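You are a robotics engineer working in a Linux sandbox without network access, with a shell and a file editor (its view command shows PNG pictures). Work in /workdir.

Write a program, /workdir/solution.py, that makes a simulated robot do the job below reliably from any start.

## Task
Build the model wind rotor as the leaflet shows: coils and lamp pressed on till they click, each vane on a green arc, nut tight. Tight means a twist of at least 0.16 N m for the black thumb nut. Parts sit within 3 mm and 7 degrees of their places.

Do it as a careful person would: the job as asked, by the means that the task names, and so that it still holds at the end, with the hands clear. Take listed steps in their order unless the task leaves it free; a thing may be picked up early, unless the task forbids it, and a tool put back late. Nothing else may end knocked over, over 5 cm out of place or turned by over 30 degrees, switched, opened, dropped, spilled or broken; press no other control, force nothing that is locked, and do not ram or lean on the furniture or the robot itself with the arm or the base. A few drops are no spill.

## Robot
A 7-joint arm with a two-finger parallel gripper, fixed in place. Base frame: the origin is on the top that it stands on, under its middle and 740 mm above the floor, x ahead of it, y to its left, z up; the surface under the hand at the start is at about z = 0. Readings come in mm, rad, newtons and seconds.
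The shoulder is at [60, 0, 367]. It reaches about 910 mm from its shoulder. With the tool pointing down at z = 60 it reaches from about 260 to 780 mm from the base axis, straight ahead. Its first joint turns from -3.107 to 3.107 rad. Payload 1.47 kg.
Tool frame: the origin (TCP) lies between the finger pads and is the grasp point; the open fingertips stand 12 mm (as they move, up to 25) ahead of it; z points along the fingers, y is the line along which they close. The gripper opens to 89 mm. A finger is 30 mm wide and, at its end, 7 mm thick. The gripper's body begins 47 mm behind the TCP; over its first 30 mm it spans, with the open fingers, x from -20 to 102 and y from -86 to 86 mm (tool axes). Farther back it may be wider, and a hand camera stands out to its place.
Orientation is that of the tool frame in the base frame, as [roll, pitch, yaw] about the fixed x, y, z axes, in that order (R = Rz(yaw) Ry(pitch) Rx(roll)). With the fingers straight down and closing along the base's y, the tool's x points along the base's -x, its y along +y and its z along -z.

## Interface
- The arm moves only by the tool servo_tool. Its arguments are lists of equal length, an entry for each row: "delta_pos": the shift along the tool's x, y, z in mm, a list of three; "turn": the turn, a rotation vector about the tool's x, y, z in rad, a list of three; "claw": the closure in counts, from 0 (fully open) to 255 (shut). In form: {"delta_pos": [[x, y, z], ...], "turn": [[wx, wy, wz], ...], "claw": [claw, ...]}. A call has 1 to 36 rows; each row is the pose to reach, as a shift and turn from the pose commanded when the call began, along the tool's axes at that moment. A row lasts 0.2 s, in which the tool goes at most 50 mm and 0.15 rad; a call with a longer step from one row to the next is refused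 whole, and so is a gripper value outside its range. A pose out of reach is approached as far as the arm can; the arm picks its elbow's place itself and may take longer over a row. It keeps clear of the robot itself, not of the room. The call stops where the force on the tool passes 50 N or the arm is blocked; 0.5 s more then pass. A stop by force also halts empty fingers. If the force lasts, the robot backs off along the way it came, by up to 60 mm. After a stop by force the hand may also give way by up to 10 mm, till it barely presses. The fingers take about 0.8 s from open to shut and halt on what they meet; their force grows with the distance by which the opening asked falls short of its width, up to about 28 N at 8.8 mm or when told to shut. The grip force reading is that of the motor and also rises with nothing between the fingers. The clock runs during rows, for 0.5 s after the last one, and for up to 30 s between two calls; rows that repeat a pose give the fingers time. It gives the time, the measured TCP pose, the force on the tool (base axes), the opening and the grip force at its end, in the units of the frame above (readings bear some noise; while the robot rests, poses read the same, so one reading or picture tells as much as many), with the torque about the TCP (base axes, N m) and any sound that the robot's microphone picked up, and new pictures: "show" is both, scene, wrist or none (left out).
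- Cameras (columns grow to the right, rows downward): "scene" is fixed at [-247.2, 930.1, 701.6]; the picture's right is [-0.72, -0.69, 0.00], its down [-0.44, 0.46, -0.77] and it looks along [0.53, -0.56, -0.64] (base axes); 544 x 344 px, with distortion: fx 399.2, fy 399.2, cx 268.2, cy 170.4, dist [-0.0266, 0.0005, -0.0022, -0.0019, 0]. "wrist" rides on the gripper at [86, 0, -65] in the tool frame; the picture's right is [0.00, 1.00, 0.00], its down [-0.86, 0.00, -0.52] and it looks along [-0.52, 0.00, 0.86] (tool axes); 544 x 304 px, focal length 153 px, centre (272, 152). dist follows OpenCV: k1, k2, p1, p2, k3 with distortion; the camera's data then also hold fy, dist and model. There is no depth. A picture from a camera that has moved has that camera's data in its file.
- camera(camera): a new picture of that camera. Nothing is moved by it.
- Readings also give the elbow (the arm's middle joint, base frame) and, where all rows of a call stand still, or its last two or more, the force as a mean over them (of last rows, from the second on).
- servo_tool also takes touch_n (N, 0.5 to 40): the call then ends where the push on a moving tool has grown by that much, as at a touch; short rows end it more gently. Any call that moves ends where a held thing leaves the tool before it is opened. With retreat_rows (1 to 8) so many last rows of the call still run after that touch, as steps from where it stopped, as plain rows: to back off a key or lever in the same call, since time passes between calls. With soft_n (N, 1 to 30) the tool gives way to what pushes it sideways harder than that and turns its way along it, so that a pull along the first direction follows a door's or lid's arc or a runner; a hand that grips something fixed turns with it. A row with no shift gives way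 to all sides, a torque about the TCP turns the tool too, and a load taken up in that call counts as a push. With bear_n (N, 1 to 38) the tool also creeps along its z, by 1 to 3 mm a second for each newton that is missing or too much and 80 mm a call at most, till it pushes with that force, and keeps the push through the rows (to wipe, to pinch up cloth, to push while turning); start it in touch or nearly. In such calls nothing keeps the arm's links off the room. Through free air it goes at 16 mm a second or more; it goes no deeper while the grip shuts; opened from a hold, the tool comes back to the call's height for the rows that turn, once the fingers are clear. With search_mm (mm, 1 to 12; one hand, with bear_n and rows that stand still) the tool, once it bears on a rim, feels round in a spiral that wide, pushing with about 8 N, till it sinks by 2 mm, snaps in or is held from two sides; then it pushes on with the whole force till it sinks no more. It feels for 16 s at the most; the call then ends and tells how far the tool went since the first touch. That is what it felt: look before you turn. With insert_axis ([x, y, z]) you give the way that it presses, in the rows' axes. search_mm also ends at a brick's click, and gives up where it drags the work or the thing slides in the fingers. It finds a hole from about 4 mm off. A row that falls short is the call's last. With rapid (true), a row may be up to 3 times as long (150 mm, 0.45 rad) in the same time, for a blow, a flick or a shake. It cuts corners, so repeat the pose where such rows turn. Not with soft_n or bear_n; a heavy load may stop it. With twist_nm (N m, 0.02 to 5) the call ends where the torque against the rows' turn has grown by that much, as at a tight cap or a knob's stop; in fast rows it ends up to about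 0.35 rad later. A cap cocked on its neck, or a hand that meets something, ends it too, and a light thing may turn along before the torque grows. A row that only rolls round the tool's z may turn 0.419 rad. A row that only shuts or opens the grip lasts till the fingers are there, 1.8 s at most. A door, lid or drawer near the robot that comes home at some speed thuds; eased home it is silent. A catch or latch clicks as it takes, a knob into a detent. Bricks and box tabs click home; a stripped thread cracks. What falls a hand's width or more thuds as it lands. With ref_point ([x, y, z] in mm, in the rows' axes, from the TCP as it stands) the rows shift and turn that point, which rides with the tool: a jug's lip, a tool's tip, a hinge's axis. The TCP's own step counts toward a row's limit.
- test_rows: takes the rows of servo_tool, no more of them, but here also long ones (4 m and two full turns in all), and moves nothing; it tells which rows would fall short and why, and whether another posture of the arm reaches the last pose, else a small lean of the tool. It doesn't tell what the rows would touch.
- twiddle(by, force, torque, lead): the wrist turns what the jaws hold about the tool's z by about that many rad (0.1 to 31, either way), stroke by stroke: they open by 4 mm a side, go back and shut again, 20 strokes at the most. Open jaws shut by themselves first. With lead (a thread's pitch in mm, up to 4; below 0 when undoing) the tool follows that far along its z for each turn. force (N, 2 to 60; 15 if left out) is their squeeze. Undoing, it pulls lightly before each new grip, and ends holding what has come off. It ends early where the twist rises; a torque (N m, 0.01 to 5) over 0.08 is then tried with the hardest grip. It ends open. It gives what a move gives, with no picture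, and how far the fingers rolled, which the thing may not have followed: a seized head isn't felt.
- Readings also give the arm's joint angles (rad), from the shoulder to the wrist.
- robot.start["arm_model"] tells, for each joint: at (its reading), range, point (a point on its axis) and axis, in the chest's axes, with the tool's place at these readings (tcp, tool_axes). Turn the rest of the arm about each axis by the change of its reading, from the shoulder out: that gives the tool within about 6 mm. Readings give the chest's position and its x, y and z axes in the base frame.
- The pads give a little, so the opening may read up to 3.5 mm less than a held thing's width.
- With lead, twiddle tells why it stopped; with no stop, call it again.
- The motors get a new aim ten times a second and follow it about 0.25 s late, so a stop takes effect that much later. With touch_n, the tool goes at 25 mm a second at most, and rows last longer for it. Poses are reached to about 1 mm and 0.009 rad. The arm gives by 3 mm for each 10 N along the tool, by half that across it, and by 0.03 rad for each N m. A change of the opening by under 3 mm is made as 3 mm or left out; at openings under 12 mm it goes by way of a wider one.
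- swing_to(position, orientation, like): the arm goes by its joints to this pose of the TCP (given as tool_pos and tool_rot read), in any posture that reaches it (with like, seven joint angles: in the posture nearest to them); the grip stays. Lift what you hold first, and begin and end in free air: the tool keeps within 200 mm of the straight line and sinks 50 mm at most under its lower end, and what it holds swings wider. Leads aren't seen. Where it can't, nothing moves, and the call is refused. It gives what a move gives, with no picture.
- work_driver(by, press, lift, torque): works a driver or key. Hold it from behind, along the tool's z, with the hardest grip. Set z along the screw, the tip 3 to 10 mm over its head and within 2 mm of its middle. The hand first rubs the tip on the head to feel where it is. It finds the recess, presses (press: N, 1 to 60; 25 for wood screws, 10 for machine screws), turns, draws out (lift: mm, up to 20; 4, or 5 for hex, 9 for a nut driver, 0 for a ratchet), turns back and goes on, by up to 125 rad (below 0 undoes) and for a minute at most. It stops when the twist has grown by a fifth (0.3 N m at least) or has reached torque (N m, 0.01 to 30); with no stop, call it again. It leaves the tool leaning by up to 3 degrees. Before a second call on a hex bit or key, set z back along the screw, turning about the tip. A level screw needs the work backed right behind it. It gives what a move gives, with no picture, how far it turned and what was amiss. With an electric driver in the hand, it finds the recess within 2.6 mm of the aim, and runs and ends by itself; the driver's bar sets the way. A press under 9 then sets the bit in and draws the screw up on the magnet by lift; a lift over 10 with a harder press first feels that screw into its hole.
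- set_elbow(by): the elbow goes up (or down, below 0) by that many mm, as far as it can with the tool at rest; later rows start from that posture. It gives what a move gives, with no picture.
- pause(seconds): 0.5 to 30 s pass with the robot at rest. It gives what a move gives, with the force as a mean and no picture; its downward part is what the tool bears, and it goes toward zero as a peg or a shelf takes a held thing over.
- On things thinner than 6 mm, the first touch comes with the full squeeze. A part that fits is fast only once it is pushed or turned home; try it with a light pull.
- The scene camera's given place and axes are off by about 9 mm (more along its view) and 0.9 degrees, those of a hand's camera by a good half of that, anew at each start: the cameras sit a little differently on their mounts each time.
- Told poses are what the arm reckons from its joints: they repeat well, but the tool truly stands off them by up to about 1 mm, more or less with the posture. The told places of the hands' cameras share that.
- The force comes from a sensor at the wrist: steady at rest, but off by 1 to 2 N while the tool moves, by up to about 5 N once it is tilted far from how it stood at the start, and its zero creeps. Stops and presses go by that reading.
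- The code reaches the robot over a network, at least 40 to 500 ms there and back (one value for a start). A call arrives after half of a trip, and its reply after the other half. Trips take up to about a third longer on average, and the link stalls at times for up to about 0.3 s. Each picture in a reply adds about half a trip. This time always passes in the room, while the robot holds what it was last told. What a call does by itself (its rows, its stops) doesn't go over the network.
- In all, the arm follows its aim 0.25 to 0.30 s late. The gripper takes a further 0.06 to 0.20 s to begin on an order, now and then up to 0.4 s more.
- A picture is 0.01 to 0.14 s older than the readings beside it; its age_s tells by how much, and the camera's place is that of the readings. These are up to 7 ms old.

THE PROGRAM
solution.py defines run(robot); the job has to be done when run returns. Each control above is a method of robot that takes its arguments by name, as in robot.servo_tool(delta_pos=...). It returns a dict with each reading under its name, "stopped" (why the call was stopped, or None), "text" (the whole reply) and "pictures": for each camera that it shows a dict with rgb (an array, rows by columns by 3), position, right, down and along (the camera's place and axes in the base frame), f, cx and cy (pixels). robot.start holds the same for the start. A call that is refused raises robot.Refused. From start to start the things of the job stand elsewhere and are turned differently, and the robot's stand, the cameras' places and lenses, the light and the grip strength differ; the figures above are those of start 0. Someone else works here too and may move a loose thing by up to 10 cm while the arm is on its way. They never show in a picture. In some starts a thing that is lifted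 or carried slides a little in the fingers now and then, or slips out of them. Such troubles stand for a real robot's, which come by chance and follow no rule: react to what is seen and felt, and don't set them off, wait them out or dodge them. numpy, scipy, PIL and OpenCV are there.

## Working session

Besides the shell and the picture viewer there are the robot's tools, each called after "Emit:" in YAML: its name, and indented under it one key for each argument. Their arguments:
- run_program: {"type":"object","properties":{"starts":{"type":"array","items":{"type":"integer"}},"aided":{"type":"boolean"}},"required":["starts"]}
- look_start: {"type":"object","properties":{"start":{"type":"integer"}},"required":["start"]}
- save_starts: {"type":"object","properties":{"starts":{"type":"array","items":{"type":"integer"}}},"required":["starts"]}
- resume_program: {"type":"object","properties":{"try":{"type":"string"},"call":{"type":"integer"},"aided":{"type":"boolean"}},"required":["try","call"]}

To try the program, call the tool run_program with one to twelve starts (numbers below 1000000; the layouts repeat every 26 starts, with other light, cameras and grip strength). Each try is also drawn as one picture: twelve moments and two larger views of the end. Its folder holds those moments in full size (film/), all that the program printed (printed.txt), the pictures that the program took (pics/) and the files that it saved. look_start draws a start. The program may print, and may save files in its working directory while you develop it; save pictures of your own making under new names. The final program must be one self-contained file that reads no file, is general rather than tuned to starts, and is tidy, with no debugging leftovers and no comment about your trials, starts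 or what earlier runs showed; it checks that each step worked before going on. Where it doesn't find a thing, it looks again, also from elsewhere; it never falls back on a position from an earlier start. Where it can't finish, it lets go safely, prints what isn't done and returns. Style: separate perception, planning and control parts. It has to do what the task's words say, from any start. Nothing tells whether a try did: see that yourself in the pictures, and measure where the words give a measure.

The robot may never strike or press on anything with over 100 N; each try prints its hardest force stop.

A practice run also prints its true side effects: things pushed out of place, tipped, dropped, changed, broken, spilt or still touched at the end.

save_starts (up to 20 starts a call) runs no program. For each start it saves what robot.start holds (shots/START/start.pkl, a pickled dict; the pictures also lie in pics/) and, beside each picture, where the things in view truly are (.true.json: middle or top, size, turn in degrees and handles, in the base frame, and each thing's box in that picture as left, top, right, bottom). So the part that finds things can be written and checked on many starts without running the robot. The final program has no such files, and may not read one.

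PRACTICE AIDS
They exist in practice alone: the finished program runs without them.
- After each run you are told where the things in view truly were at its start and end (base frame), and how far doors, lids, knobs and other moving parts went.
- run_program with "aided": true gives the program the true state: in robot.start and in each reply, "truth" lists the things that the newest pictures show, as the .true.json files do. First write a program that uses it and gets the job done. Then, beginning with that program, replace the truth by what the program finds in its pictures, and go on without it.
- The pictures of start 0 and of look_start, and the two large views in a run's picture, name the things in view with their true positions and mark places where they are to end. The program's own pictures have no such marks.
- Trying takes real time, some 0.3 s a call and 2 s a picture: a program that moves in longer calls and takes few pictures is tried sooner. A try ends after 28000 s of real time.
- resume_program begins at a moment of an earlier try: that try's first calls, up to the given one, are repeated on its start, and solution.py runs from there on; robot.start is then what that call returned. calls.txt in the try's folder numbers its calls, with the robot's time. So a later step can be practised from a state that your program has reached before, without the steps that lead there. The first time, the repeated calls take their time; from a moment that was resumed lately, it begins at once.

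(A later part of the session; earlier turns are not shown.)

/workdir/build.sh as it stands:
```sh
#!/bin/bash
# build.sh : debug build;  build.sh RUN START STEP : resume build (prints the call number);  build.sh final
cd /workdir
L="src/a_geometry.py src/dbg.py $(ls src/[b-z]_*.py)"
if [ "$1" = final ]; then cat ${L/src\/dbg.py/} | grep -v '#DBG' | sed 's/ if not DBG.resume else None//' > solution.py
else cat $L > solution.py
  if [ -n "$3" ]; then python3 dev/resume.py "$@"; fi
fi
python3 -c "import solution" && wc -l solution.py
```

```bash
cd /workdir && cat src/f_task.py
```

```text
# ======================================================================================
# The job
# ======================================================================================

SEATS = {BEARING: 22, DISC: 43, WHITE_PLATE: 51, TUBE: 71, GREEN_PLATE: 143, COLLAR: 161, NUT: 170}
ORDER = [LAMP, COIL, BEARING, DISC, WHITE_PLATE, TUBE, VANE, GREEN_PLATE, COLLAR, NUT]
ATTEMPTS, SURE_COST = 12, 1.3
THREAD_START, PITCH, NUT_STROKE, TWIST = 8, 1.25, 2.0, 0.23  # mm above the nut's seat, mm, rad, N m


class Job(Worker):
    """The leaflet's steps."""

    tight = False

    @property
    def base(self):
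        return self.scene.all(BASE)[0]

    # ---- finding the parts

    def map_table(self, views, wanted):
        scene = Scene()
        take_stock(views, scene, FURNITURE)
        if len(scene.all(*FURNITURE)) < len(FURNITURE):
            raise Setback("the base and the boards weren't found")
        vane_board, disc_board = scene.all(VANE_BOARD) + scene.all(DISC_BOARD)
        if vane_board.pose[:3, 0] @ disc_board.pose[:3, 0] < 0:
            disc_board.pose = disc_board.pose @ spin(EZ * math.pi)
        leaflet = find_leaflet(views, scene)
        scene.things += [leaflet, Thing(BACKDROP, leaflet.pose)]
        take_stock(views, scene, wanted)
        self.scene = scene

    def survey(self):
        """Finds everything on the table, and how the camera truly sits on the hand."""
        DBG.tag = 'sweep'  #DBG
        views = [self.view()] + self.sweep()
        take_white(views, [self.scene.stand])
        self.map_table(views, [GREEN_PLATE, WHITE_PLATE])
        marks, screens = self.scene.all(GREEN_PLATE, WHITE_PLATE, BASE), self.scene.all(STAND, LEAFLET)
        fit(marks, views, FLAT, (6, 5, 4, 3, 2), screens, calibrate=True)
        self.map_table(views, KIT)
        DBG.say('stock', self.camera.error, DBG.stock[-8:])  #DBG
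        if not self.scene.all(GREEN_PLATE):
            raise Setback("the green plate wasn't found")
        DBG.tag = 'green'  #DBG
        plate = self.scene.all(GREEN_PLATE)[0]
        close = self.look(plate.top, 110, 1, -20) + self.look(plate.top, 50, 3)
        if not calibrate(plate, best_views(plate, views, screens, 5), close, self.scene.screens(plate)):
            raise Setback("the views of the green plate don't agree")
        DBG.tag = 'base'  #DBG
        self.map_table(views, KIT)
        close = self.look(at_height(self.base.middle, 80), 150, 3)
        fit([self.base], close, FLAT, (5, 4, 3, 2, 1.5), screens)
        face_base(self.base, close)
        if credit(self.base, close, screens) < 0.35:
            raise Setback("the views of the base don't agree")
        for thing in self.scene.all(*KIT):
            self.scene.rest(thing)
        DBG.say('base', place_of(self.base.pose), yaw_of(self.base.pose) / DEG, credit(self.base, close), DBG.error(self.base))  #DBG
        if not any(self.inspect(tube) for tube in self.scene.all(TUBE)):
            self.last_seen[TUBE] = self.scene.all(DISC_BOARD)[0].middle
            self.locate(TUBE, self.on_shaft(TUBE))

    def locate(self, shape, goal):
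        """Looks for a missing part: where it was last seen, over the whole table, and closely round the furniture."""
        places = [self.last_seen[shape]] if shape in self.last_seen else []
        refuted = list(self.phantoms)
        for place in places + [None] + [thing.middle for thing in self.scene.all(*FURNITURE)]:
            if len(self.scene.all(shape)) + bool(self.load and self.load.shape is shape) >= KIT.count(shape):
                break
            DBG.tag = 'again'  #DBG
            views = self.sweep() if place is None else self.look(at_height(place, 10), 160, 3, 40)
            for thing in candidates(views, self.scene, shape, goal)[:3]:
                if sum(norm(thing.middle - point) < 15 for point in refuted) < 2:
                    self.scene.things.append(thing)
                    if self.inspect(thing):
                        return [thing]
                    refuted.append(thing.middle)
        return self.scene.loose(shape)

    def refresh(self, point):
        """Looks again at what is round a point and in the hand, and corrects what is known of it."""
        scene = self.scene
        DBG.tag = 'refresh'  #DBG
        views = self.look(at_height(point, 10), 160, 2, 40)
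        for board in scene.all(VANE_BOARD, DISC_BOARD):
            if apart(board.middle, point) < board.shape.size + 120:
                self.follow(board, views)
        if apart(self.base.middle, point) < BASE.size + 120 and not self.refit(self.base, self.base, views):
            self.check_base()
        for rotor in scene.built(WHITE_PLATE) or scene.built(DISC):
            if apart(rotor.middle, point) < 190 and all(apart(rotor.middle, plate.middle) > 30 for plate in scene.all(GREEN_PLATE)):
                scene.shift(rotor, rotor_turn([rotor] + scene.built(VANE), views, scene.built(TUBE), np.arange(-180, 180, 2) * DEG))
                self.refit(rotor, rotor, views)
                self.align_rotor(views)
        if self.load:
            self.load.pose = self.load.as_taken
            self.check_load(views, True)
        else:
            self.check_round(point, 150, views)

    def align_rotor(self, views):
        """Corrects the rotor's angle by its vanes, once they fill most of the holes that it was told by."""
        vanes = self.scene.built(VANE)
        if len(vanes) > 2:
            plate = vanes[0].carrier
            turn = rotor_turn([plate] + vanes, views, self.scene.built(TUBE) + self.held_in(views), np.arange(-4, 4.1, 0.4) * DEG)
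            self.scene.shift(plate, turn)
            DBG.say('aligned', rotvec(turn)[2] / DEG, DBG.error(plate))  #DBG

    def uncover(self, shape):
        """Takes up a vane under which a small part may lie hidden, and tells whether one could be taken."""
        def room_under(vane):
            return vane.middle[2] + 10 * vane.pose[2, 1] - self.scene.floor(vane.middle)

        for vane in sorted(self.scene.loose(VANE), key=room_under, reverse=True):
            if shape.size < 30 and not vane.upright and self.pick_to_move([vane]):
                self.last_seen[shape] = vane.middle
                return True
        return False

    # ---- getting a part into the hand

    def pick(self, things, grips, goal, most_skew, most_cost=math.inf):
        """Takes whichever of the things is best brought to the goal, and tells whether one could be taken."""
        things = list(things)
        while things:
            options = grasps(self.scene, things, grips, goal, most_skew, most_cost)
            best = next(options, None)
            if not best:
                return False
            thing = best.thing
            if not thing.views:
                if not self.inspect(thing):
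                    self.locate(things[0].shape, goal)
                    raise Surprise("a part was not where it had been")
                continue
            same = (grasp for grasp in options if grasp.thing is thing)
            if any(self.take(grasp, goal) for grasp in itertools.chain([best], itertools.islice(same, 4))):
                return True
            things.remove(thing)
        return False

    def fetch(self, shape, goal):
        """Takes up a part for the goal; if it can't be brought there as it lies, it is first stood up or moved."""
        for _ in range(14):
            if self.load and self.load.goal.anchor is not goal.anchor:
                self.put(self.load.goal)
            if not self.load:
                self.get_at(shape, goal)
            if self.load and self.load.goal.anchor is goal.anchor:
                return
        raise Setback(f"the {shape.name} didn't get into the hand the right way")

    def get_at(self, shape, goal):
        """Takes up a part of this shape, or does something that helps to."""
        def picked():
            things = self.scene.loose(shape)
            return things and (self.pick(things, GRIPS[shape], goal, 13) or self.pick_to_move(things, goal))

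        if not self.scene.loose(shape) and not self.locate(shape, goal):
            if not self.uncover(shape):
                raise Setback(f"the {shape.name} wasn't found")
        elif not picked():
            looks = [self.inspect(thing) for thing in self.scene.loose(shape) if thing in self.scene.things and not thing.views]
            if all(looks) and not (looks and picked() or self.make_room(self.scene.loose(shape))):
                raise Setback(f"the {shape.name} can't be taken")

    def pick_to_move(self, things, goal=None):
        """Takes one of the things to move it, with a sure grip if there is one, and tells whether one could be taken."""
        return any(self.pick(*detour, most_cost) for most_cost in (SURE_COST, math.inf) for detour in detours(self.scene, things, goal))

    def make_room(self, things):
        """Takes up a neighbour of the things to put it aside, or slides one of them; tells whether that could be done."""
        gaps = {other: min(thing.gap(other, 70) for thing in things) for other in self.scene.loose(*KIT) if other not in things}
        low = [thing for thing in things if thing.top[2] - thing.points[:, 2].min() < 45 and not self.scene.covers(thing)]
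        return (any(self.pick_to_move([other]) for other in sorted(gaps, key=gaps.get) if gaps[other] < 70)
                or any(self.pull(thing) for thing in sorted(low, key=lambda thing: remoteness(thing.middle))))

    def set_down(self, failures=0):
        """Stands the load on a free place; failing that, lays it there or lets it go as low as it gets."""
        held = Thing(self.load.shape, self.arm.pose @ self.load.pose)
        ways = detours(self.scene, [held, Thing(held.shape, lying_poses(held.shape)[0])])
        for _, _, goal, _ in itertools.islice(ways, failures, None):
            if any(goal.ranked(self.scene, self.load, self.arm.holds + PLAY)):
                return self.put(goal)
        spot = place_of(free_spots(self.scene, held.middle)[0])
        any(self.go(pose) for pose in itertools.islice(viewpoints(spot, 110, 0, self.arm.joints), 5))
        self.arm.feel(shifted(self.arm.aim, -EZ * self.arm.aim[2, 3]), 3)
        return self.release(self.arm.pose @ self.load.pose)

    def recover(self, setback, failures):
        """Gets the hand free after a setback, and finds out how things stand."""
        arm, spot = self.arm, place_of(self.arm.pose)
        dropped = self.load if not arm.holds else None
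        if dropped:
            self.load, self.last_seen[dropped.shape] = None, spot
            arm.open_to(GRIPS[dropped.shape][0].width + PLAY)
        elif not isinstance(setback, Surprise):
            self.scene.mishaps.append(arm.pose)
        self.back_off()
        self.refresh(spot)
        if self.load and failures > 1:
            self.set_down(failures - 2 + (self.load.grip in CHORD_GRIPS))
        if dropped:
            self.locate(dropped.shape, dropped.goal)

    # ---- the steps

    def clear_site(self):
        """Moves aside the parts that could no longer be taken once the rotor stands."""
        if self.load:
            self.set_down()
        for thing in self.scene.loose(TUBE, VANE, COLLAR, NUT):
            later = Scene()
            later.things = self.scene.all(TABLE, STAND, BACKDROP, *FURNITURE) + [Thing(ROTOR, self.base.pose)]
            if apart(thing.middle, self.base.middle) < 260 and thing in self.scene.things:
                if not any(any(grasps(later, *detour)) for detour in detours(later, [thing])) and self.pick_to_move([thing]):
                    self.put(self.load.goal)

    def install(self, shape, goal):
        """Brings a part to the goal, unless one has come down there already, and returns it."""
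        for thing in self.scene.loose(shape) if not self.load else ():
            if goal.seat_of(thing, 4) is not None and (thing.views or self.inspect(thing)) and goal.seat_of(thing) is not None:
                return thing
        self.fetch(shape, goal)
        return self.put(goal)

    def goal_for(self, shape):
        if shape in (LAMP, COIL):
            return self.on_pin(([LAMP_PIN] + COIL_PINS)[len(self.scene.built(LAMP, COIL))])
        return self.on_arcs() if shape is VANE else self.on_shaft(shape)

    def on_pin(self, pin):
        return Goal(self.base, [make_pose(pin) @ turn for turn in turns(24)], PIN_TOP - BASE_TOP, 6)

    def on_shaft(self, shape):
        below = {WHITE_PLATE: DISC, GREEN_PLATE: WHITE_PLATE, COLLAR: GREEN_PLATE, NUT: GREEN_PLATE}.get(shape)
        anchor = self.scene.built(below)[0] if below else self.base
        seats = [make_pose(EZ * (SEATS[shape] - anchor.pose[2, 3])) @ turn for turn in turns(4 if shape in (WHITE_PLATE, GREEN_PLATE) else 24)]
        return Goal(anchor, seats, SHAFT_TOP - SEATS[shape], 15 if shape is BEARING else 0)

    def on_arcs(self):
        plate = self.scene.built(WHITE_PLATE)[0]
        seats = [turn @ make_pose((SLOT, 0, PLATE + VANE_END)) for turn in turns(4)]
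        free = [seat for seat in seats if all(apart(place_of(plate.pose @ seat), vane.middle) > 20 for vane in self.scene.built(VANE))]
        return Goal(plate, free, PIN_LENGTH)

    def review(self, part, goal):
        """Looks where the goal's anchor is now, with the part that was put on it, and returns the views."""
        seat = inverse(goal.anchor.pose) @ part.pose
        views = self.check_base()
        self.refit(goal.anchor, goal.anchor, views)
        part.pose = goal.anchor.pose @ seat
        return views

    def clip_on(self, shape, goal):
        part = self.install(shape, goal)
        if not self.arm.clicks:
            self.review(part, goal)
            self.press(part)
        part.carrier, self.arm.clicks = goal.anchor, 0

    def stack(self, shape, goal):
        """Puts a part on the rotor, and looks whether it has come to sit in its place."""
        part, scene = self.install(shape, goal), self.scene
        views, others = self.review(part, goal), scene.screens(part)
        seen, tilt = Thing(shape, part.pose), 0.05 if shape is GREEN_PLATE else 1e-4
        fit([seen], views, [0.5, 0.5, 10, tilt, tilt, 0.5], (5, 4, 3, 2, 1.5), others)
        DBG.note(thing=seen.pose, shape=shape.name)  #DBG
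        DBG.say('review', credit(seen, views, others), seen.middle - part.middle, wrap(yaw_of(seen.pose) - yaw_of(part.pose)) / DEG, DBG.error(part), 'tilt', angle_between(seen.pose[:3, 2], EZ) / DEG)  #DBG
        seat = goal.seat_of(seen)
        if seat is None or credit(seen, views, others) < 0.3:
            part.pose, part.views = seen.pose, []
            raise Setback(f"the {shape.name} doesn't sit in its place")
        part.pose, part.carrier = make_pose(at_height(place_of(seen.levelled), seat[2, 3]), seen.levelled), goal.anchor
        if shape is VANE:
            part.pose = seat
            self.align_rotor(views)
            self.check_round(self.base.middle, 80, views, part)

    def start_nut(self, shape, goal):
        """Turns the nut onto its thread under a light press, and tries it with a light pull."""
        arm = self.arm
        self.fetch(shape, goal)
        target = self.bring(goal)
        for share in 0.5, 1:
            arm.roll(share * (-NUT_STROKE - arm.joints[6]))
        self.hover(make_pose(place_of(target), arm.pose @ self.load.pose), goal.rise + 4)
        self.enter(target, THREAD_START, 3.5)
        for _ in range(2):
            arm.roll(NUT_STROKE, bear_n=5, twist_nm=0.15)
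        pose = arm.pose @ self.load.pose
        arm.feel(shifted(arm.pose, EZ * 5), 3, 8)
        DBG.say('started', place_of(pose) - place_of(target), self.height_over(target), arm.force, arm.joints[6])  #DBG
        if self.height_over(pose) > 2.5:
            raise Setback("the nut didn't take the thread")
        self.release(pose, 0).carrier = goal.anchor

    def tighten(self):
        """Spins the nut down till it takes the twist."""
        arm, nut, grip = self.arm, self.scene.built(NUT)[0], GRIPS[NUT][0]
        arm.claw = None
        arm.open_to(grip.width + PLAY)
        options = sorted(all_grasps(nut, [grip], 0), key=lambda grasp: difference(arm.pose, grasp.pose)[1])
        grasp = next((grasp for grasp in options if posture(grasp.pose) is not None and self.go(grasp.above(25))), None)
        if not grasp or not arm.feel(grasp.pose, 3):
            raise Setback("the fingers didn't get round the nut")
        for _ in range(6):
            arm.act("twiddle", by=13, force=15, torque=TWIST, lead=PITCH)
            stop, rolled = arm.reply["stopped"] or "", arm.reply["fingers rolled"]
            way = max(0, nut.pose[2, 3] - SEATS[NUT] - PITCH * rolled / (2 * math.pi))
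            nut.pose = flat_pose(at_height(nut.middle, SEATS[NUT] + way))
            DBG.say('twiddled', way, place_of(arm.pose @ inverse(grip.pose)), arm.force, arm.opening)  #DBG
            self.tight = "torque asked" in stop and way < 3
            if self.tight:
                return self.rise_from(nut)
            if stop or not arm.feel(make_pose(place_of(grasp.pose), arm.pose), 3):
                break
        raise Setback("the nut didn't run down its thread and get tight")

    def turn_rotor(self, goal):
        """Turns the rotor by one of its vanes, if the free arcs are hard to reach as it stands."""
        arm, disc = self.arm, self.scene.built(DISC)[0]
        for grasp, angle in itertools.islice(turnings(self.scene, goal), 5):
            if self.seize(grasp):
                start = arm.pose
                arm.follow([turned(start, EZ * part, disc.middle) for part in np.linspace(0, angle, 13)[1:]], 25, touch_n=8)
                DBG.say('turned', angle / DEG, rotvec(arm.pose @ inverse(start))[2] / DEG, arm.force)  #DBG
                self.scene.shift(disc, turned(np.eye(4), EZ * rotvec(arm.pose @ inverse(start))[2], disc.middle))
                arm.open_to(grasp.opening)
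                self.rise_from(grasp.thing)
                self.refresh(disc.middle)
                return

    def lacking(self):
        """The parts that are still to be built in, in the leaflet's order."""
        return [shape for shape in ORDER for _ in range(KIT.count(shape) - len(self.scene.built(shape)))]

    def add_next(self):
        shape = self.lacking()[0]
        if shape is VANE and not self.load:
            self.turn_rotor(self.on_arcs())
        {LAMP: self.clip_on, COIL: self.clip_on, NUT: self.start_nut}.get(shape, self.stack)(shape, self.goal_for(shape))

    def build(self):
        if DBG.restore(self): self.survey = self.clear_site = lambda: 0  #DBG
        DBG.checkpoint(self, -1, 'survey')  #DBG
        self.persist(self.survey)
        DBG.checkpoint(self, 0, 'clear')  #DBG
        self.persist(self.clear_site)
        if DBG.trial: return DBG.trial(self)  #DBG
        for _ in range(2 * len(KIT)):
            if self.lacking():
                DBG.checkpoint(self, 17 - len(self.lacking()), self.lacking()[0].name)  #DBG
                self.persist(self.add_next)
        if not self.lacking():
            self.persist(self.tighten)

    def withdraw(self):
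        """Puts down what the hand still holds, and raises it."""
        if self.load:
            self.set_down()
        if not any(self.go(arm_chain(high_posture(self.arm.joints, radius))[1]) for radius in (300, 380, 460)):
            self.back_off()

    def persist(self, work):
        """Does a piece of work, and tries again after setbacks."""
        setback, failures = None, 0
        for _ in range(ATTEMPTS):
            try:
                if setback and self.scene.all(BASE):
                    self.recover(setback, failures)
                work()
                self.scene.mishaps.clear()
                return
            except (Setback, self.arm.robot.Refused) as error:
                DBG.say('SETBACK', error)  #DBG
                print("Setback:", error)
                setback, failures = error, failures + 1 if self.arm.holds else 0
        raise Setback(setback)


def run(robot):
    job = Job(robot)
    for work in job.build, functools.partial(job.persist, job.withdraw):
        try:
            work()
        except Setback as setback:
            print("Giving up:", setback)
        finally: DBG.checkpoint(job, 17, 'end'); DBG.save()  #DBG
    lacking = ", ".join(shape.name for shape in job.lacking())
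    print(f"Not built in: {lacking}." if lacking else "The rotor is built." if job.tight else "The nut isn't tight.")
```

```bash
cd /workdir && ./build.sh && ls -d src_v12 && df -h /workdir | tail -1
```

```text
2631 solution.py
src_v12
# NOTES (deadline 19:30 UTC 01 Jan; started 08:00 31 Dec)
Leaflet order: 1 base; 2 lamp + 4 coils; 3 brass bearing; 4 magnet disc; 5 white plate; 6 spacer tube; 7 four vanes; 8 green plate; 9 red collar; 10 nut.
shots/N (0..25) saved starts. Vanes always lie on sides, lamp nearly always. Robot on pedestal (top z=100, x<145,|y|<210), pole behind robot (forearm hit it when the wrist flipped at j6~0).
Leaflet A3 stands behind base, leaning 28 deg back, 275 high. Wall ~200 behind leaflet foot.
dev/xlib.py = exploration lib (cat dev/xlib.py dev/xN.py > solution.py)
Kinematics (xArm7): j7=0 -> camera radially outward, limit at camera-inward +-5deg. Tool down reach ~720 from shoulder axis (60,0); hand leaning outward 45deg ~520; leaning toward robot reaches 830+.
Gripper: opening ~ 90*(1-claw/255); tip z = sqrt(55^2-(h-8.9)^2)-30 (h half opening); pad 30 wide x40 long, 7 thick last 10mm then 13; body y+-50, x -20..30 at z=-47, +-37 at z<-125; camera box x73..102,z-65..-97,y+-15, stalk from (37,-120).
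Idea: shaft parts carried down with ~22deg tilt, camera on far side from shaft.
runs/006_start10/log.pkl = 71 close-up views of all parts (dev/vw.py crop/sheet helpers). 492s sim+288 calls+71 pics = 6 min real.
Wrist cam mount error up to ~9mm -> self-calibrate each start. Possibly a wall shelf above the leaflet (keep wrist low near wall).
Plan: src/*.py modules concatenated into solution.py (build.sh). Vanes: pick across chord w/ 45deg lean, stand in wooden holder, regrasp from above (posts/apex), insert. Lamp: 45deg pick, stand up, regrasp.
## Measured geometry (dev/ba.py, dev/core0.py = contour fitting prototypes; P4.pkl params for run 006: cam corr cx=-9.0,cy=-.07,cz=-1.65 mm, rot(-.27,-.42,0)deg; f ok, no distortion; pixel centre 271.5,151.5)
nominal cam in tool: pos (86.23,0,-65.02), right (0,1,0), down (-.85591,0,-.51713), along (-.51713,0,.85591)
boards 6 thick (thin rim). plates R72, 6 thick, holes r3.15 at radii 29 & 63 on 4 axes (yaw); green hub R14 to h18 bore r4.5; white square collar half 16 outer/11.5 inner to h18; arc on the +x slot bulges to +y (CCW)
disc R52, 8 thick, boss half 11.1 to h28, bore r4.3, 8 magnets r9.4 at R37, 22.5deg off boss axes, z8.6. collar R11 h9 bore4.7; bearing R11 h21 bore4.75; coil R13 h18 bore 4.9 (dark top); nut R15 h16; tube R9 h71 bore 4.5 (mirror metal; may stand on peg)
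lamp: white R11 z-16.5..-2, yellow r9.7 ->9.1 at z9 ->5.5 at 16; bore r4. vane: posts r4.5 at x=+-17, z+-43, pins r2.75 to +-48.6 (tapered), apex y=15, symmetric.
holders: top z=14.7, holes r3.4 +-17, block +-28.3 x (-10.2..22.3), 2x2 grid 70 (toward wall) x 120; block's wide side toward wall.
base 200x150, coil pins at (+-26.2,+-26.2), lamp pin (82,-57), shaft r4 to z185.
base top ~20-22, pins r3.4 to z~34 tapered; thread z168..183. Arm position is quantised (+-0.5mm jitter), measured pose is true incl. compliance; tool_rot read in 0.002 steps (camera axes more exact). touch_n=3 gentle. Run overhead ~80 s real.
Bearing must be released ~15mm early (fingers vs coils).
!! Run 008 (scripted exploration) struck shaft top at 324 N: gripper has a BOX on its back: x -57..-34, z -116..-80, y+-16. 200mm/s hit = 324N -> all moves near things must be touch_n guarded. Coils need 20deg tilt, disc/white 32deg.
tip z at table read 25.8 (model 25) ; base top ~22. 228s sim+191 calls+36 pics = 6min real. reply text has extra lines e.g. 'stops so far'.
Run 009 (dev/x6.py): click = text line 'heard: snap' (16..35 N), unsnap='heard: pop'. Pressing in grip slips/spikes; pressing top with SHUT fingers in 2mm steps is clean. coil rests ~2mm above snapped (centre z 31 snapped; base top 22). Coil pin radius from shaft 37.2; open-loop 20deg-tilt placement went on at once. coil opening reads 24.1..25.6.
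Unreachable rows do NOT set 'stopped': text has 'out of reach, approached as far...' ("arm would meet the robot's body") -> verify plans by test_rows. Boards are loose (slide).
Stand (same in base frame at all starts): x -125..145, y -125..215, z 60..100; pole (-85,170) r32. Shelf: underside z~650, front edge 80 in front of leaflet foot.
## Design
a_geometry, b_parts (Shape models), c_perception (View, Chart=top-down multi-view map + template match, contour fit), d_planning (analytic IK j3=0, clearance, route), e_control (Arm), f_task. Lines with '#DBG' are stripped for the final build.
Looks with vertical tool (wide FOV), pre-grasp picture verifies, in-hand picture detects slides. Lamp: tilted grasp straight onto its pin, release, press w/ shut fingers. relocate() when no feasible grasp.
/dev/vda        252G  3.9G   78G   5% /
```

```bash
cd /workdir && cat src/e_worker.py
```

```text
MOST_MOVE, MOST_DRAG = 110, 60  # how far someone else may move a thing, and the hand a board
LOOKALIKES = {COIL: NUT, NUT: COIL, LAMP: BEARING, BEARING: LAMP}


class Load(Thing):
    """A part in the hand, posed in the tool's frame, with its grip and the goal it was taken for."""

    def __init__(self, shape, pose, grip, goal):
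        super().__init__(shape, pose)
        self.as_taken, self.grip, self.goal = pose, grip, goal


class Worker:
    """The skills that the job is made of: going, looking, taking and putting."""

    def __init__(self, robot):
        self.arm, self.scene = Arm(robot), Scene()
        self.load, self.last_seen, self.phantoms = None, {}, []
        self.camera = Camera(robot.start["pictures"]["wrist"], self.arm.pose) if not DBG.resume else None

    # ---- going

    def glide(self, goal):
        """Goes straight to the pose, feeling its way where the room is tight."""
        arm = self.arm
        way = steps(arm.aim, goal, 15, 0.1) if max(np.divide(difference(arm.aim, goal), (1, 0.01))) > 1 else []
        speed = 40 if goal[2, 3] < arm.aim[2, 3] - 10 else 120
        for roomy, poses in itertools.groupby(way, lambda pose: self.scene.is_free([pose], arm.opening, self.load, 14)):
            *_, last = poses
            if not (arm.follow([last], speed) if roomy else arm.feel(last, 7)):
                DBG.say('STOPPED', roomy, place_of(arm.pose), arm.pose[:3, 0], arm.pose[:3, 2], place_of(goal), arm.force, DBG.nearest(self.scene, arm.pose, arm.opening, self.load))  #DBG
                raise Setback("the arm was stopped on its way")

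    def go(self, goal, may_unwind=True):
        """Goes to the pose, and tells whether there was a way."""
        arm = self.arm
        shift, turn = difference(arm.aim, goal)
        way = steps(arm.aim, goal, 15, 0.1)
        if shift < 100 and turn < 0.7 and self.scene.is_free(way, arm.opening, self.load, 6) and arm.reaches(way):
            self.glide(goal)
            return True
        route = self.scene.route(arm.aim, goal, arm.opening, self.load)
        if route is None:
            DBG.say('no route', place_of(goal), DBG.why(self.scene, arm.aim, goal, arm.opening, self.load))  #DBG
            return False
        way_out, legs, (corner, _) = route
        for pose in way_out:
            self.glide(pose)
        if may_unwind and self.unwind():
            return self.go(goal, False)
        if not all(arm.cross(leg) for leg in legs) or not arm.reaches([corner, goal]):
            return False
        self.glide(corner)
        self.glide(goal)
        return True

    def unwind(self):
        """Brings the elbow up again if the arm has swung it aside, and tells whether it had."""
        arm = self.arm
        usual = posture(arm.aim)
        if usual is None or abs(arm.joints - usual)[2:5].max() < 1.2:
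            return False
        for way_out in self.scene.exits(arm.aim, arm.opening, self.load)[:3]:
            if arm.reaches(list(way_out)):
                self.glide(way_out[1])
        DBG.say('UNWIND', arm.joints, usual, len(self.scene.way_back(arm.joints, arm.opening, self.load)))  #DBG
        for joints in self.scene.way_back(arm.joints, arm.opening, self.load)[1::2]:
            with contextlib.suppress(arm.robot.Refused):
                arm.swing(arm_chain(joints)[1], joints)
                DBG.say('unwound', arm.joints)  #DBG
        return True

    def back_off(self):
        """Goes back the way the tool came, till it has some room."""
        arm = self.arm
        for pose in [shifted(arm.pose, EZ * 12)] + arm.trail[::-1] + [make_pose(at_height(place_of(arm.trail[0]), CEILING), arm.trail[0])]:
            if pose[2, 3] > arm.pose[2, 3] - 1:
                arm.feel(pose, 12)
                if self.scene.is_free([arm.pose], arm.opening, self.load, 6):
                    return

    # ---- looking

    def view(self):
        return View(self.camera, self.arm.picture(), self.arm.opening)

    def held_in(self, views):
        return [Thing(self.load.shape, view.tool @ self.load.pose) for view in views if self.load]

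    def look(self, point, height, count, offset=45):
        """Views of the point from different sides."""
        views = []
        for least in [80 * DEG] * count + [25 * DEG] * count:
            for pose in viewpoints(point, height, offset, self.arm.joints) if len(views) < count else ():
                if (all(difference(pose, view.tool)[1] > least for view in views)
                        and self.scene.is_free([pose], self.arm.opening, self.load, ROUTE_MARGIN + 2) and self.go(pose)):
                    views.append(self.view())
                    break
        if not views and point[2] + height < 270:
            return self.look(point, height + 50, count, offset)
        if not views:
            raise Setback("there is no place to look from")
        return views

    def sweep(self):
        """Views of the whole table from high up."""
        arm, views = self.arm, []
        side, here = math.copysign(math.pi / 2, -arm.joints[6]), azimuth(place_of(arm.pose) - SHOULDER)

        def post(angle):
            return tool_down(at_height(SHOULDER + heading(angle) * (420 if angle > 1.4 else 380), 290), angle + side)

        if arm.pose[2, 3] > 250 and not self.scene.all(BASE):
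            arm.cross([post(here)])
        for angle in np.arange(100, -126, -25)[::1 if here > -0.2 else -1] * DEG:
            if self.go(post(angle)):
                views.append(self.view())
        return views

    def forget(self, thing):
        self.scene.things.remove(thing)
        self.last_seen[thing.shape] = thing.middle

    def inspect(self, thing):
        """Looks closely at a loose thing, corrects what is known of it, and tells whether it is what it seemed."""
        scene, supposed = self.scene, thing.shape
        DBG.tag = 'inspect'  #DBG
        views, others = self.look(thing.top - EZ * 6, 60, 2), scene.screens(thing)
        for board in scene.all(VANE_BOARD, DISC_BOARD):
            if thing.gap(board, 30) < 30:
                self.refit(board, board, views)
        standing = thing.pose if thing.upright else make_pose(at_height(thing.middle, scene.floor(thing.middle)))
        other = LOOKALIKES.get(supposed)
        guesses = [thing, Thing(other, standing)] if len(scene.built(other)) < KIT.count(other) else [thing]
        score, seen = max((close_fit(guess, views, others) for guess in guesses), key=lambda found: found[0])
        DBG.say('inspect', thing.shape.name, '->', seen.shape.name, score, seen.middle, seen.middle - thing.middle, 'level' if seen.level else '', DBG.error(seen))  #DBG
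        DBG.note(thing=seen.pose, shape=seen.shape.name)  #DBG
        if score < 0.33 or norm(seen.middle - thing.middle) > 40:
            self.forget(thing)
            return False
        thing.shape, thing.pose, thing.views, thing.credit = seen.shape, seen.pose, views, score
        if seen.shape is not supposed and len(scene.all(seen.shape)) > KIT.count(seen.shape):
            surplus = min(scene.loose(seen.shape), key=lambda rival: (rival.credit, apart(rival.middle, thing.middle)))
            surplus.shape, surplus.views, surplus.credit = supposed, [], 0.0
            if surplus is thing:
                scene.things.remove(thing)
                return False
        scene.rest(thing)
        self.check_round(thing.middle, 90, views, thing)
        return seen.shape is supposed

    def check_round(self, point, radius, views, spared=None):
        """Corrects the poses of the loose parts and the vanes round a point, and finds vanes that have moved."""
        scene = self.scene
        for thing in scene.loose(*GRIPS) + scene.built(VANE):
            others = scene.screens(thing)
            clear = [view for view in views if view.shows(thing.points, others).mean() > 0.6]
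            if clear and thing is not spared and apart(thing.middle, point) < radius:
                score, seen = settle(thing.shape, [thing.pose], clear, FLAT if thing.level else FREE, others)
                if score < .5 or norm(seen.middle - thing.middle) > 3: DBG.say('round', thing.shape.name, len(clear), score, seen.middle - thing.middle, DBG.error(seen))  #DBG
                if spared and thing.views and score > 0.45 and norm(seen.middle - thing.middle) < 2.5:
                    continue
                thing.views = []
                if score < 0.25 or thing.shape is VANE and not thing.upright and (score < 0.4 or norm(seen.middle - thing.middle) > 7):
                    self.forget(thing)
                elif len(clear) > 1 and score > 0.45 and not thing.carrier:
                    thing.pose = seen.pose
                    scene.rest(thing)
        take_stock(views, scene, 4 * [VANE])

    def refit(self, thing, mark, views):
        """Follows a thing that may have been nudged, by the edges of a mark on it; tells whether the mark is seen."""
        others = self.scene.screens(thing) + self.held_in(views)
        seen = Thing(mark.shape, mark.pose)
        fit([seen], views, FLAT * [0.2, 0.2, 1, 1, 1, 0.02 if mark.shape is VANE_HOLES else 0.2], (6, 4, 3, 2, 1.5), others)
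        score = credit(seen, views, others)
        DBG.say('refit', mark.shape.name, credit(mark, views, others), score, seen.middle - mark.middle, wrap(yaw_of(seen.pose) - yaw_of(mark.pose)) / DEG, DBG.error(seen))  #DBG
        gain = 0.33 if mark.shape is BASE and len(views) == 1 else 0.04 * min(3, norm(seen.middle - mark.middle))
        if score > max(0.45, credit(mark, views, others) + gain):
            self.scene.shift(thing, seen.pose @ inverse(mark.pose))
        return score > 0.33

    def follow(self, thing, views):
        """Follows the base or a board that may have been slid; tells whether it is seen."""
        riders = self.scene.built(*KIT) if thing.shape is BASE else []
        motion = track([thing] + riders, views, MOST_MOVE if thing.shape is BASE else MOST_DRAG)
        if motion is not None:
            self.scene.drag(thing, motion)
        return self.refit(thing, thing, views)

    def check_base(self):
        """Looks where the base is now, and returns the views."""
        base = self.scene.all(BASE)[0]
        DBG.tag = 'review'  #DBG
        for height, count in (140, 2), (210, 3), (150, 3):
            views, before = self.look(at_height(base.middle, 80), height, count), base.middle
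            if self.follow(base, views) and apart(base.middle, before) < 10:
                return views
        raise Setback("the base isn't where it was")

    # ---- taking and putting

    def straddle(self, grasp, aside):
        """Lowers the open fingers round a thing, that far off its middle, and tells whether they got down."""
        def above(distance):
            return grasp.above(distance) @ make_pose(EY * aside)

        arm = self.arm
        if grasp.opening > WIDEST:
            arm.feel(above(16), 3)
            arm.trim(above(16))
        if arm.feel(above(4), 3) and arm.feel(above(0 if grasp.thing.upright else -2), 3, 8):
            return True
        DBG.say('touched', aside, place_of(arm.pose) - place_of(grasp.pose), arm.force, arm.reply['torque'])  #DBG
        down = arm.pose[2, 3] - grasp.pose[2, 3] <= 3.5
        arm.move(shifted(arm.pose, EZ * 0.7))
        return down

    def seize(self, grasp):
        """Shuts the fingers on a thing, and tells whether the arm could get there."""
        arm, thing, grip, others = self.arm, grasp.thing, grasp.grip, self.scene.screens(grasp.thing)
        arm.open_to(grasp.opening)
        if not self.go(grasp.above(45)) or not arm.reaches([grasp.pose]):
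            return False
        DBG.tag = 'pre'  #DBG
        view = self.view()
        fit([thing], thing.views + [view], FLAT if thing.level else FREE, (3, 2, 1.5), others)
        DBG.say('pre', agreement(thing, view, others), DBG.error(thing), arm.joints, 'cost', grasp.cost, grip.cost)  #DBG
        DBG.note(thing=thing.pose, shape=thing.shape.name)  #DBG
        if agreement(thing, view, others) < 0.2 and view.shows(thing.points, others).mean() > 0.5:
            thing.views = []
            raise Surprise(f"the {thing.shape.name} is no longer where it was")
        arm.trim(grasp.above(40))
        if not any(self.straddle(grasp, aside) for aside in ((0, 1.4, -1.4) if grip in END_GRIPS else [0])):
            raise Setback(f"the fingers met something on their way to the {thing.shape.name}")
        off = inverse(arm.pose) @ grasp.pose
        grasp.held = make_pose(place_of(off) * [1, 0, 1], rotation(rotvec(off) * EY)) @ inverse(grip.pose)
        arm.open_to(0)
        DBG.say('gripped', arm.opening, place_of(off), arm.force)  #DBG
        if not grip.width - 4.5 < arm.opening < grasp.opening - PLAY + 2.5:
            if arm.opening < grip.width / 2:
                self.forget(thing)
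                self.phantoms.append(thing.middle)
            arm.open_to(max(grasp.opening, arm.opening + PLAY))
            raise Setback(f"the fingers missed the {thing.shape.name}")
        return True

    def take(self, grasp, goal):
        """Takes a thing up, and tells whether the arm could get there."""
        if not self.seize(grasp):
            return False
        self.scene.things.remove(grasp.thing)
        for neighbour in self.scene.screens(grasp.thing):
            neighbour.views = []
        self.load, self.arm.holds = Load(grasp.thing.shape, grasp.held, grasp.grip, goal), grasp.grip.width
        self.lift()
        return True

    def lift(self):
        """Raises the load till it is clear of what it lay on or sat round."""
        arm = self.arm
        ends = column(arm.aim, range(25, 200, 10))
        end = next((pose for pose in ends if self.scene.room(Thing(self.load.shape, pose @ self.load.pose), 4) >= 4), ends[0])
        if not arm.feel(end, 15):
            raise Setback(f"the {self.load.shape.name} didn't come up")

    def check_load(self, views, may_tip):
        """Corrects the load's pose if the views show that it has slid in the fingers."""
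        others = self.scene.screens(self.held_in(views)[0])
        self.load.pose = held_pose(self.load, views, others, may_tip and self.load.shape.size > 30)

    def bring(self, goal):
        """Carries the load to just above where it meets the goal, and returns the pose at which it is to end."""
        arm, anchor = self.arm, goal.anchor
        for _, seat in itertools.islice(goal.ranked(self.scene, self.load, arm.holds + PLAY), 6):
            end = anchor.pose @ seat @ inverse(self.load.pose)
            if self.go(shifted(end, EZ * (goal.rise + 10))):
                DBG.tag = 'over'  #DBG
                view = self.view()
                self.check_load([view], self.load.grip not in TOP_GRIPS)
                if anchor.shape is VANE_BOARD:
                    self.refit(anchor, Thing(VANE_HOLES, anchor.pose @ seat), [view])
                elif anchor.shape is not TABLE and not self.refit(anchor, anchor, [view]) and len(self.scene.mishaps) < 2:
                    raise Setback(f"the {anchor.shape.name} isn't where it was")
                descent = column(anchor.pose @ seat @ inverse(self.load.pose), np.linspace(goal.rise, goal.drop, 6))
                if self.scene.is_free(descent, arm.opening, None, 0.1) and arm.reaches(descent):
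                    self.hover(anchor.pose @ seat, goal.rise + 4)
                    return anchor.pose @ seat
                DBG.say('descent not free', [DBG.nearest(self.scene, p, arm.opening) for p in descent])  #DBG
        raise Setback(f"there is no way to the {self.load.shape.name}'s place")

    def hover(self, target, height):
        self.arm.trim(shifted(target, EZ * height) @ inverse(self.load.pose))

    def height_over(self, target):
        return (self.arm.pose @ self.load.pose)[2, 3] - target[2, 3]

    def sink(self, target, height, force, speed=25):
        """Lowers the load to that high above the target, and tells whether it got there untouched."""
        arm = self.arm
        free = arm.feel(shifted(arm.aim, EZ * (height - self.height_over(target))), force, speed)
        DBG.say('sink', height, free, place_of(arm.pose @ self.load.pose) - place_of(target), arm.force)  #DBG
        return free

    def enter(self, target, height, leeway, twists=(0, 0)):
        """Lowers the load to that height, give or take the leeway; where it is held up, feels for the way."""
        for twist in twists:
            if twist:
                self.hover(target @ spin(EZ * twist * DEG), self.height_over(target) + 3)
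            before = math.inf
            while self.height_over(target) < before - 6:
                before = self.height_over(target)
                self.sink(target, height - 1.5, 3, 25 if before > height + 30 else 10)
                if self.height_over(target) > height + leeway:
                    self.arm.search(6, 4)
                    DBG.say('search', place_of(self.arm.pose @ self.load.pose) - place_of(target), self.arm.force)  #DBG
                if self.height_over(target) <= height + leeway:
                    return
        raise Setback(f"the {self.load.shape.name} didn't go on")

    def plug(self, target, offsets, leeway=2.4):
        """Sets the load down at one offset after another; returns how many it took till the pins went home, else 0."""
        def probe(offset):
            if heights:
                self.arm.feel(shifted(self.arm.aim, EZ * (PIN_LENGTH + 2)), 8)
                self.hover(target @ offset, self.height_over(target))
            for force in 3, 7:
                if self.height_over(target) > 1.2:
                    self.sink(target, -2, force, 8)
            return self.height_over(target)

        heights = []
        for offset in offsets:
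            heights.append(probe(offset))
            home = max(leeway, np.median(heights) - 4.4 if len(heights) > 2 else 0)
            if heights[-1] < home or min(heights) < home and probe(offsets[np.argmin(heights)]) < home:
                return len(heights)
        return 0

    def stand(self, target):
        """Sets a vane that is held by its posts into a holder; it may tip on the way, which only a look tells."""
        probes = self.plug(target, CHORD_PROBES)
        if not probes:
            raise Setback("the vane's pins didn't find the holder")
        DBG.tag = 'seated'  #DBG
        if probes > 1 and settle(VANE, [target], [self.view()], [2, 2, 0.3, 0.002, 0.002, 0.02], reach=3)[0] < 0.4:
            raise Setback("the vane doesn't stand in its holder")

    def plant(self, target):
        """Sets a vane that is held by its top into its holes; if it misses them, looks how it sits in the fingers."""
        if not self.plug(target, TOP_PROBES[:1]):
            self.arm.feel(shifted(self.arm.aim, EZ * 12), 8)
            DBG.tag = 'hanging'  #DBG
            self.load.pose = hanging_vane(self.load, self.view(), self.scene.screens(Thing(VANE, target)))
            off = inverse(self.load.as_taken) @ self.load.pose; DBG.note(load=self.load.pose); DBG.say('hanging', place_of(off), rotvec(off) / DEG, DBG.error(Thing(VANE, self.arm.pose @ self.load.pose)))  #DBG
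            self.hover(target, self.height_over(target))
            if not self.plug(target, TOP_PROBES):
                raise Setback("the vane's pins didn't find their holes")

    def cap(self, target):
        """Lowers the green plate along the shaft onto the vanes' pins; between tries, looks how it sits in the fingers."""
        self.enter(target, PIN_LENGTH + 6, 4)
        target = make_pose(at_height(place_of(self.arm.pose @ self.load.pose), target[2, 3]), target)
        for count, leeway in (1, 1.3), (5, 1.3), (len(PLATE_PROBES), 2.4):
            if self.plug(target, PLATE_PROBES[:count], leeway):
                return
            self.arm.search(6, 2)
            DBG.say('search', place_of(self.arm.pose @ self.load.pose) - place_of(target), self.arm.force)  #DBG
            if self.height_over(target) < leeway:
                return
            self.arm.feel(shifted(self.arm.aim, EZ * (PIN_LENGTH + 2)), 8)
            self.check_load([self.view()], True)
            self.hover(target, self.height_over(target))
        raise Setback("the green plate didn't go on the vanes' pins")

    def release(self, pose, ease=0.8):
        """Lets go of the load, which is to come to rest at this pose, and rises clear of it."""
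        arm, thing = self.arm, Thing(self.load.shape, pose)
        arm.send([shifted(arm.pose, EZ * ease)])
        opening, arm.holds, self.load = arm.holds + PLAY, 0, None
        self.scene.things.append(thing)
        arm.open_to(opening)
        self.rise_from(thing)
        return thing

    def rise_from(self, thing):
        arm = self.arm
        tips = carry(arm.pose, [(x, 0, finger_tip(arm.opening)) for x in (15, -15)])[:, 2].min()
        if not arm.feel(shifted(arm.aim, EZ * max(10, thing.top[2] - tips + 10)), 7):
            raise Setback("the fingers caught on something")

    def put(self, goal):
        """Puts the load on one of the goal's seats, and returns it as a thing of the scene."""
        target, shape = self.bring(goal), self.load.shape
        if goal.anchor is self.scene.table:
            self.sink(target, -8, 3)
        elif shape is WHITE_PLATE:
            self.enter(target, 25, 8)
            self.hover(target, self.height_over(target))
            self.enter(target, 0, 6, (0, 1.5, -1.5, 3, -3))
        elif shape is GREEN_PLATE:
            self.cap(target)
        elif self.load.grip in TOP_GRIPS:
            self.plant(target)
        elif shape is VANE:
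            self.stand(target)
        else:
            self.enter(target, goal.drop, 2.7 if goal.rise < 20 else 7)
        return self.release(target)

    def pull(self, thing):
        """Slides a thing to a handier place under the shut fingers, and tells whether there was a way to."""
        arm = self.arm
        for pose, corner, shift in pulls(self.scene, thing):
            arm.open_to(0)
            if self.go(shifted(pose, EZ * 15)) and arm.reaches([pose, shifted(pose, corner), shifted(pose, shift)]):
                DBG.say('pull', place_of(pose), pose[:3, 2], corner, shift)  #DBG
                way = [pose] + steps(pose, shifted(pose, corner), 35, 1) + steps(shifted(pose, corner), shifted(pose, shift), 35, 1)
                rest = arm.force
                arm.bear_down(pose[2, 3] - 22)
                start = arm.pose
                for step in np.diff([place_of(point) for point in way], axis=0):
                    DBG.say('pressing', place_of(arm.pose) - place_of(pose), arm.force)  #DBG
                    pressing = arm.force[2] - rest[2] > 1.2 or arm.bear_down(start[2, 3] - 7.5)
                    if not pressing or step.any() and not arm.feel(shifted(arm.aim, step), 15):
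                        break
                DBG.say('pulled', place_of(arm.pose) - place_of(pose), arm.force)  #DBG
                thing.pose, thing.views = shifted(thing.pose, at_height(place_of(arm.pose) - place_of(start), 0)), []
                self.rise_from(thing)
                return True
        return False

    def press(self, thing):
        """Presses the thing down with the fingertips till it clicks; on a coil they stand apart, either side of its bore."""
        arm, top, opening = self.arm, shifted(thing.pose, EZ * (thing.shape.height + 2)), 7 if thing.shape is COIL else 0
        poses = [(finger.cost, top @ turn @ finger.pose) for finger in PRESSING for turn in turns(24)]
        options = best_first(poses, lambda pose: 0.3 * difference(arm.pose, pose)[1] + effort(self.scene, column(pose, (-3, 15)), opening, [thing]))
        arm.open_to(opening)
        for pose in itertools.islice(options, 6):
            if self.go(shifted(pose, EZ * 8)) and arm.reaches([shifted(pose, -EZ * 15)]):
                break
        else:
            raise Setback(f"there is no way to press the {thing.shape.name}")
        arm.trim(shifted(pose, EZ * 4))
        rest = arm.force
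        arm.feel(shifted(pose, -EZ * 5), 3)
        while not arm.clicks and arm.force[2] - rest[2] < 42 and arm.pose[2, 3] > pose[2, 3] - 6:
            sideways = 0.7 * (place_of(pose) - place_of(arm.pose)) + 0.1 * (arm.force - rest)
            if not arm.send([shifted(arm.aim, at_height(sideways, -1.5))]):
                break
        DBG.say('press', place_of(arm.pose) - place_of(pose), arm.force - rest, pose[2, 2], arm.opening)  #DBG
        arm.move(pose, 15)
        DBG.say('unloaded', place_of(arm.pose) - place_of(pose), arm.force - rest, arm.opening)  #DBG
        arm.move(shifted(pose, EZ * 15), 12)
        if not arm.clicks:
            raise Setback(f"the {thing.shape.name} didn't click")
```

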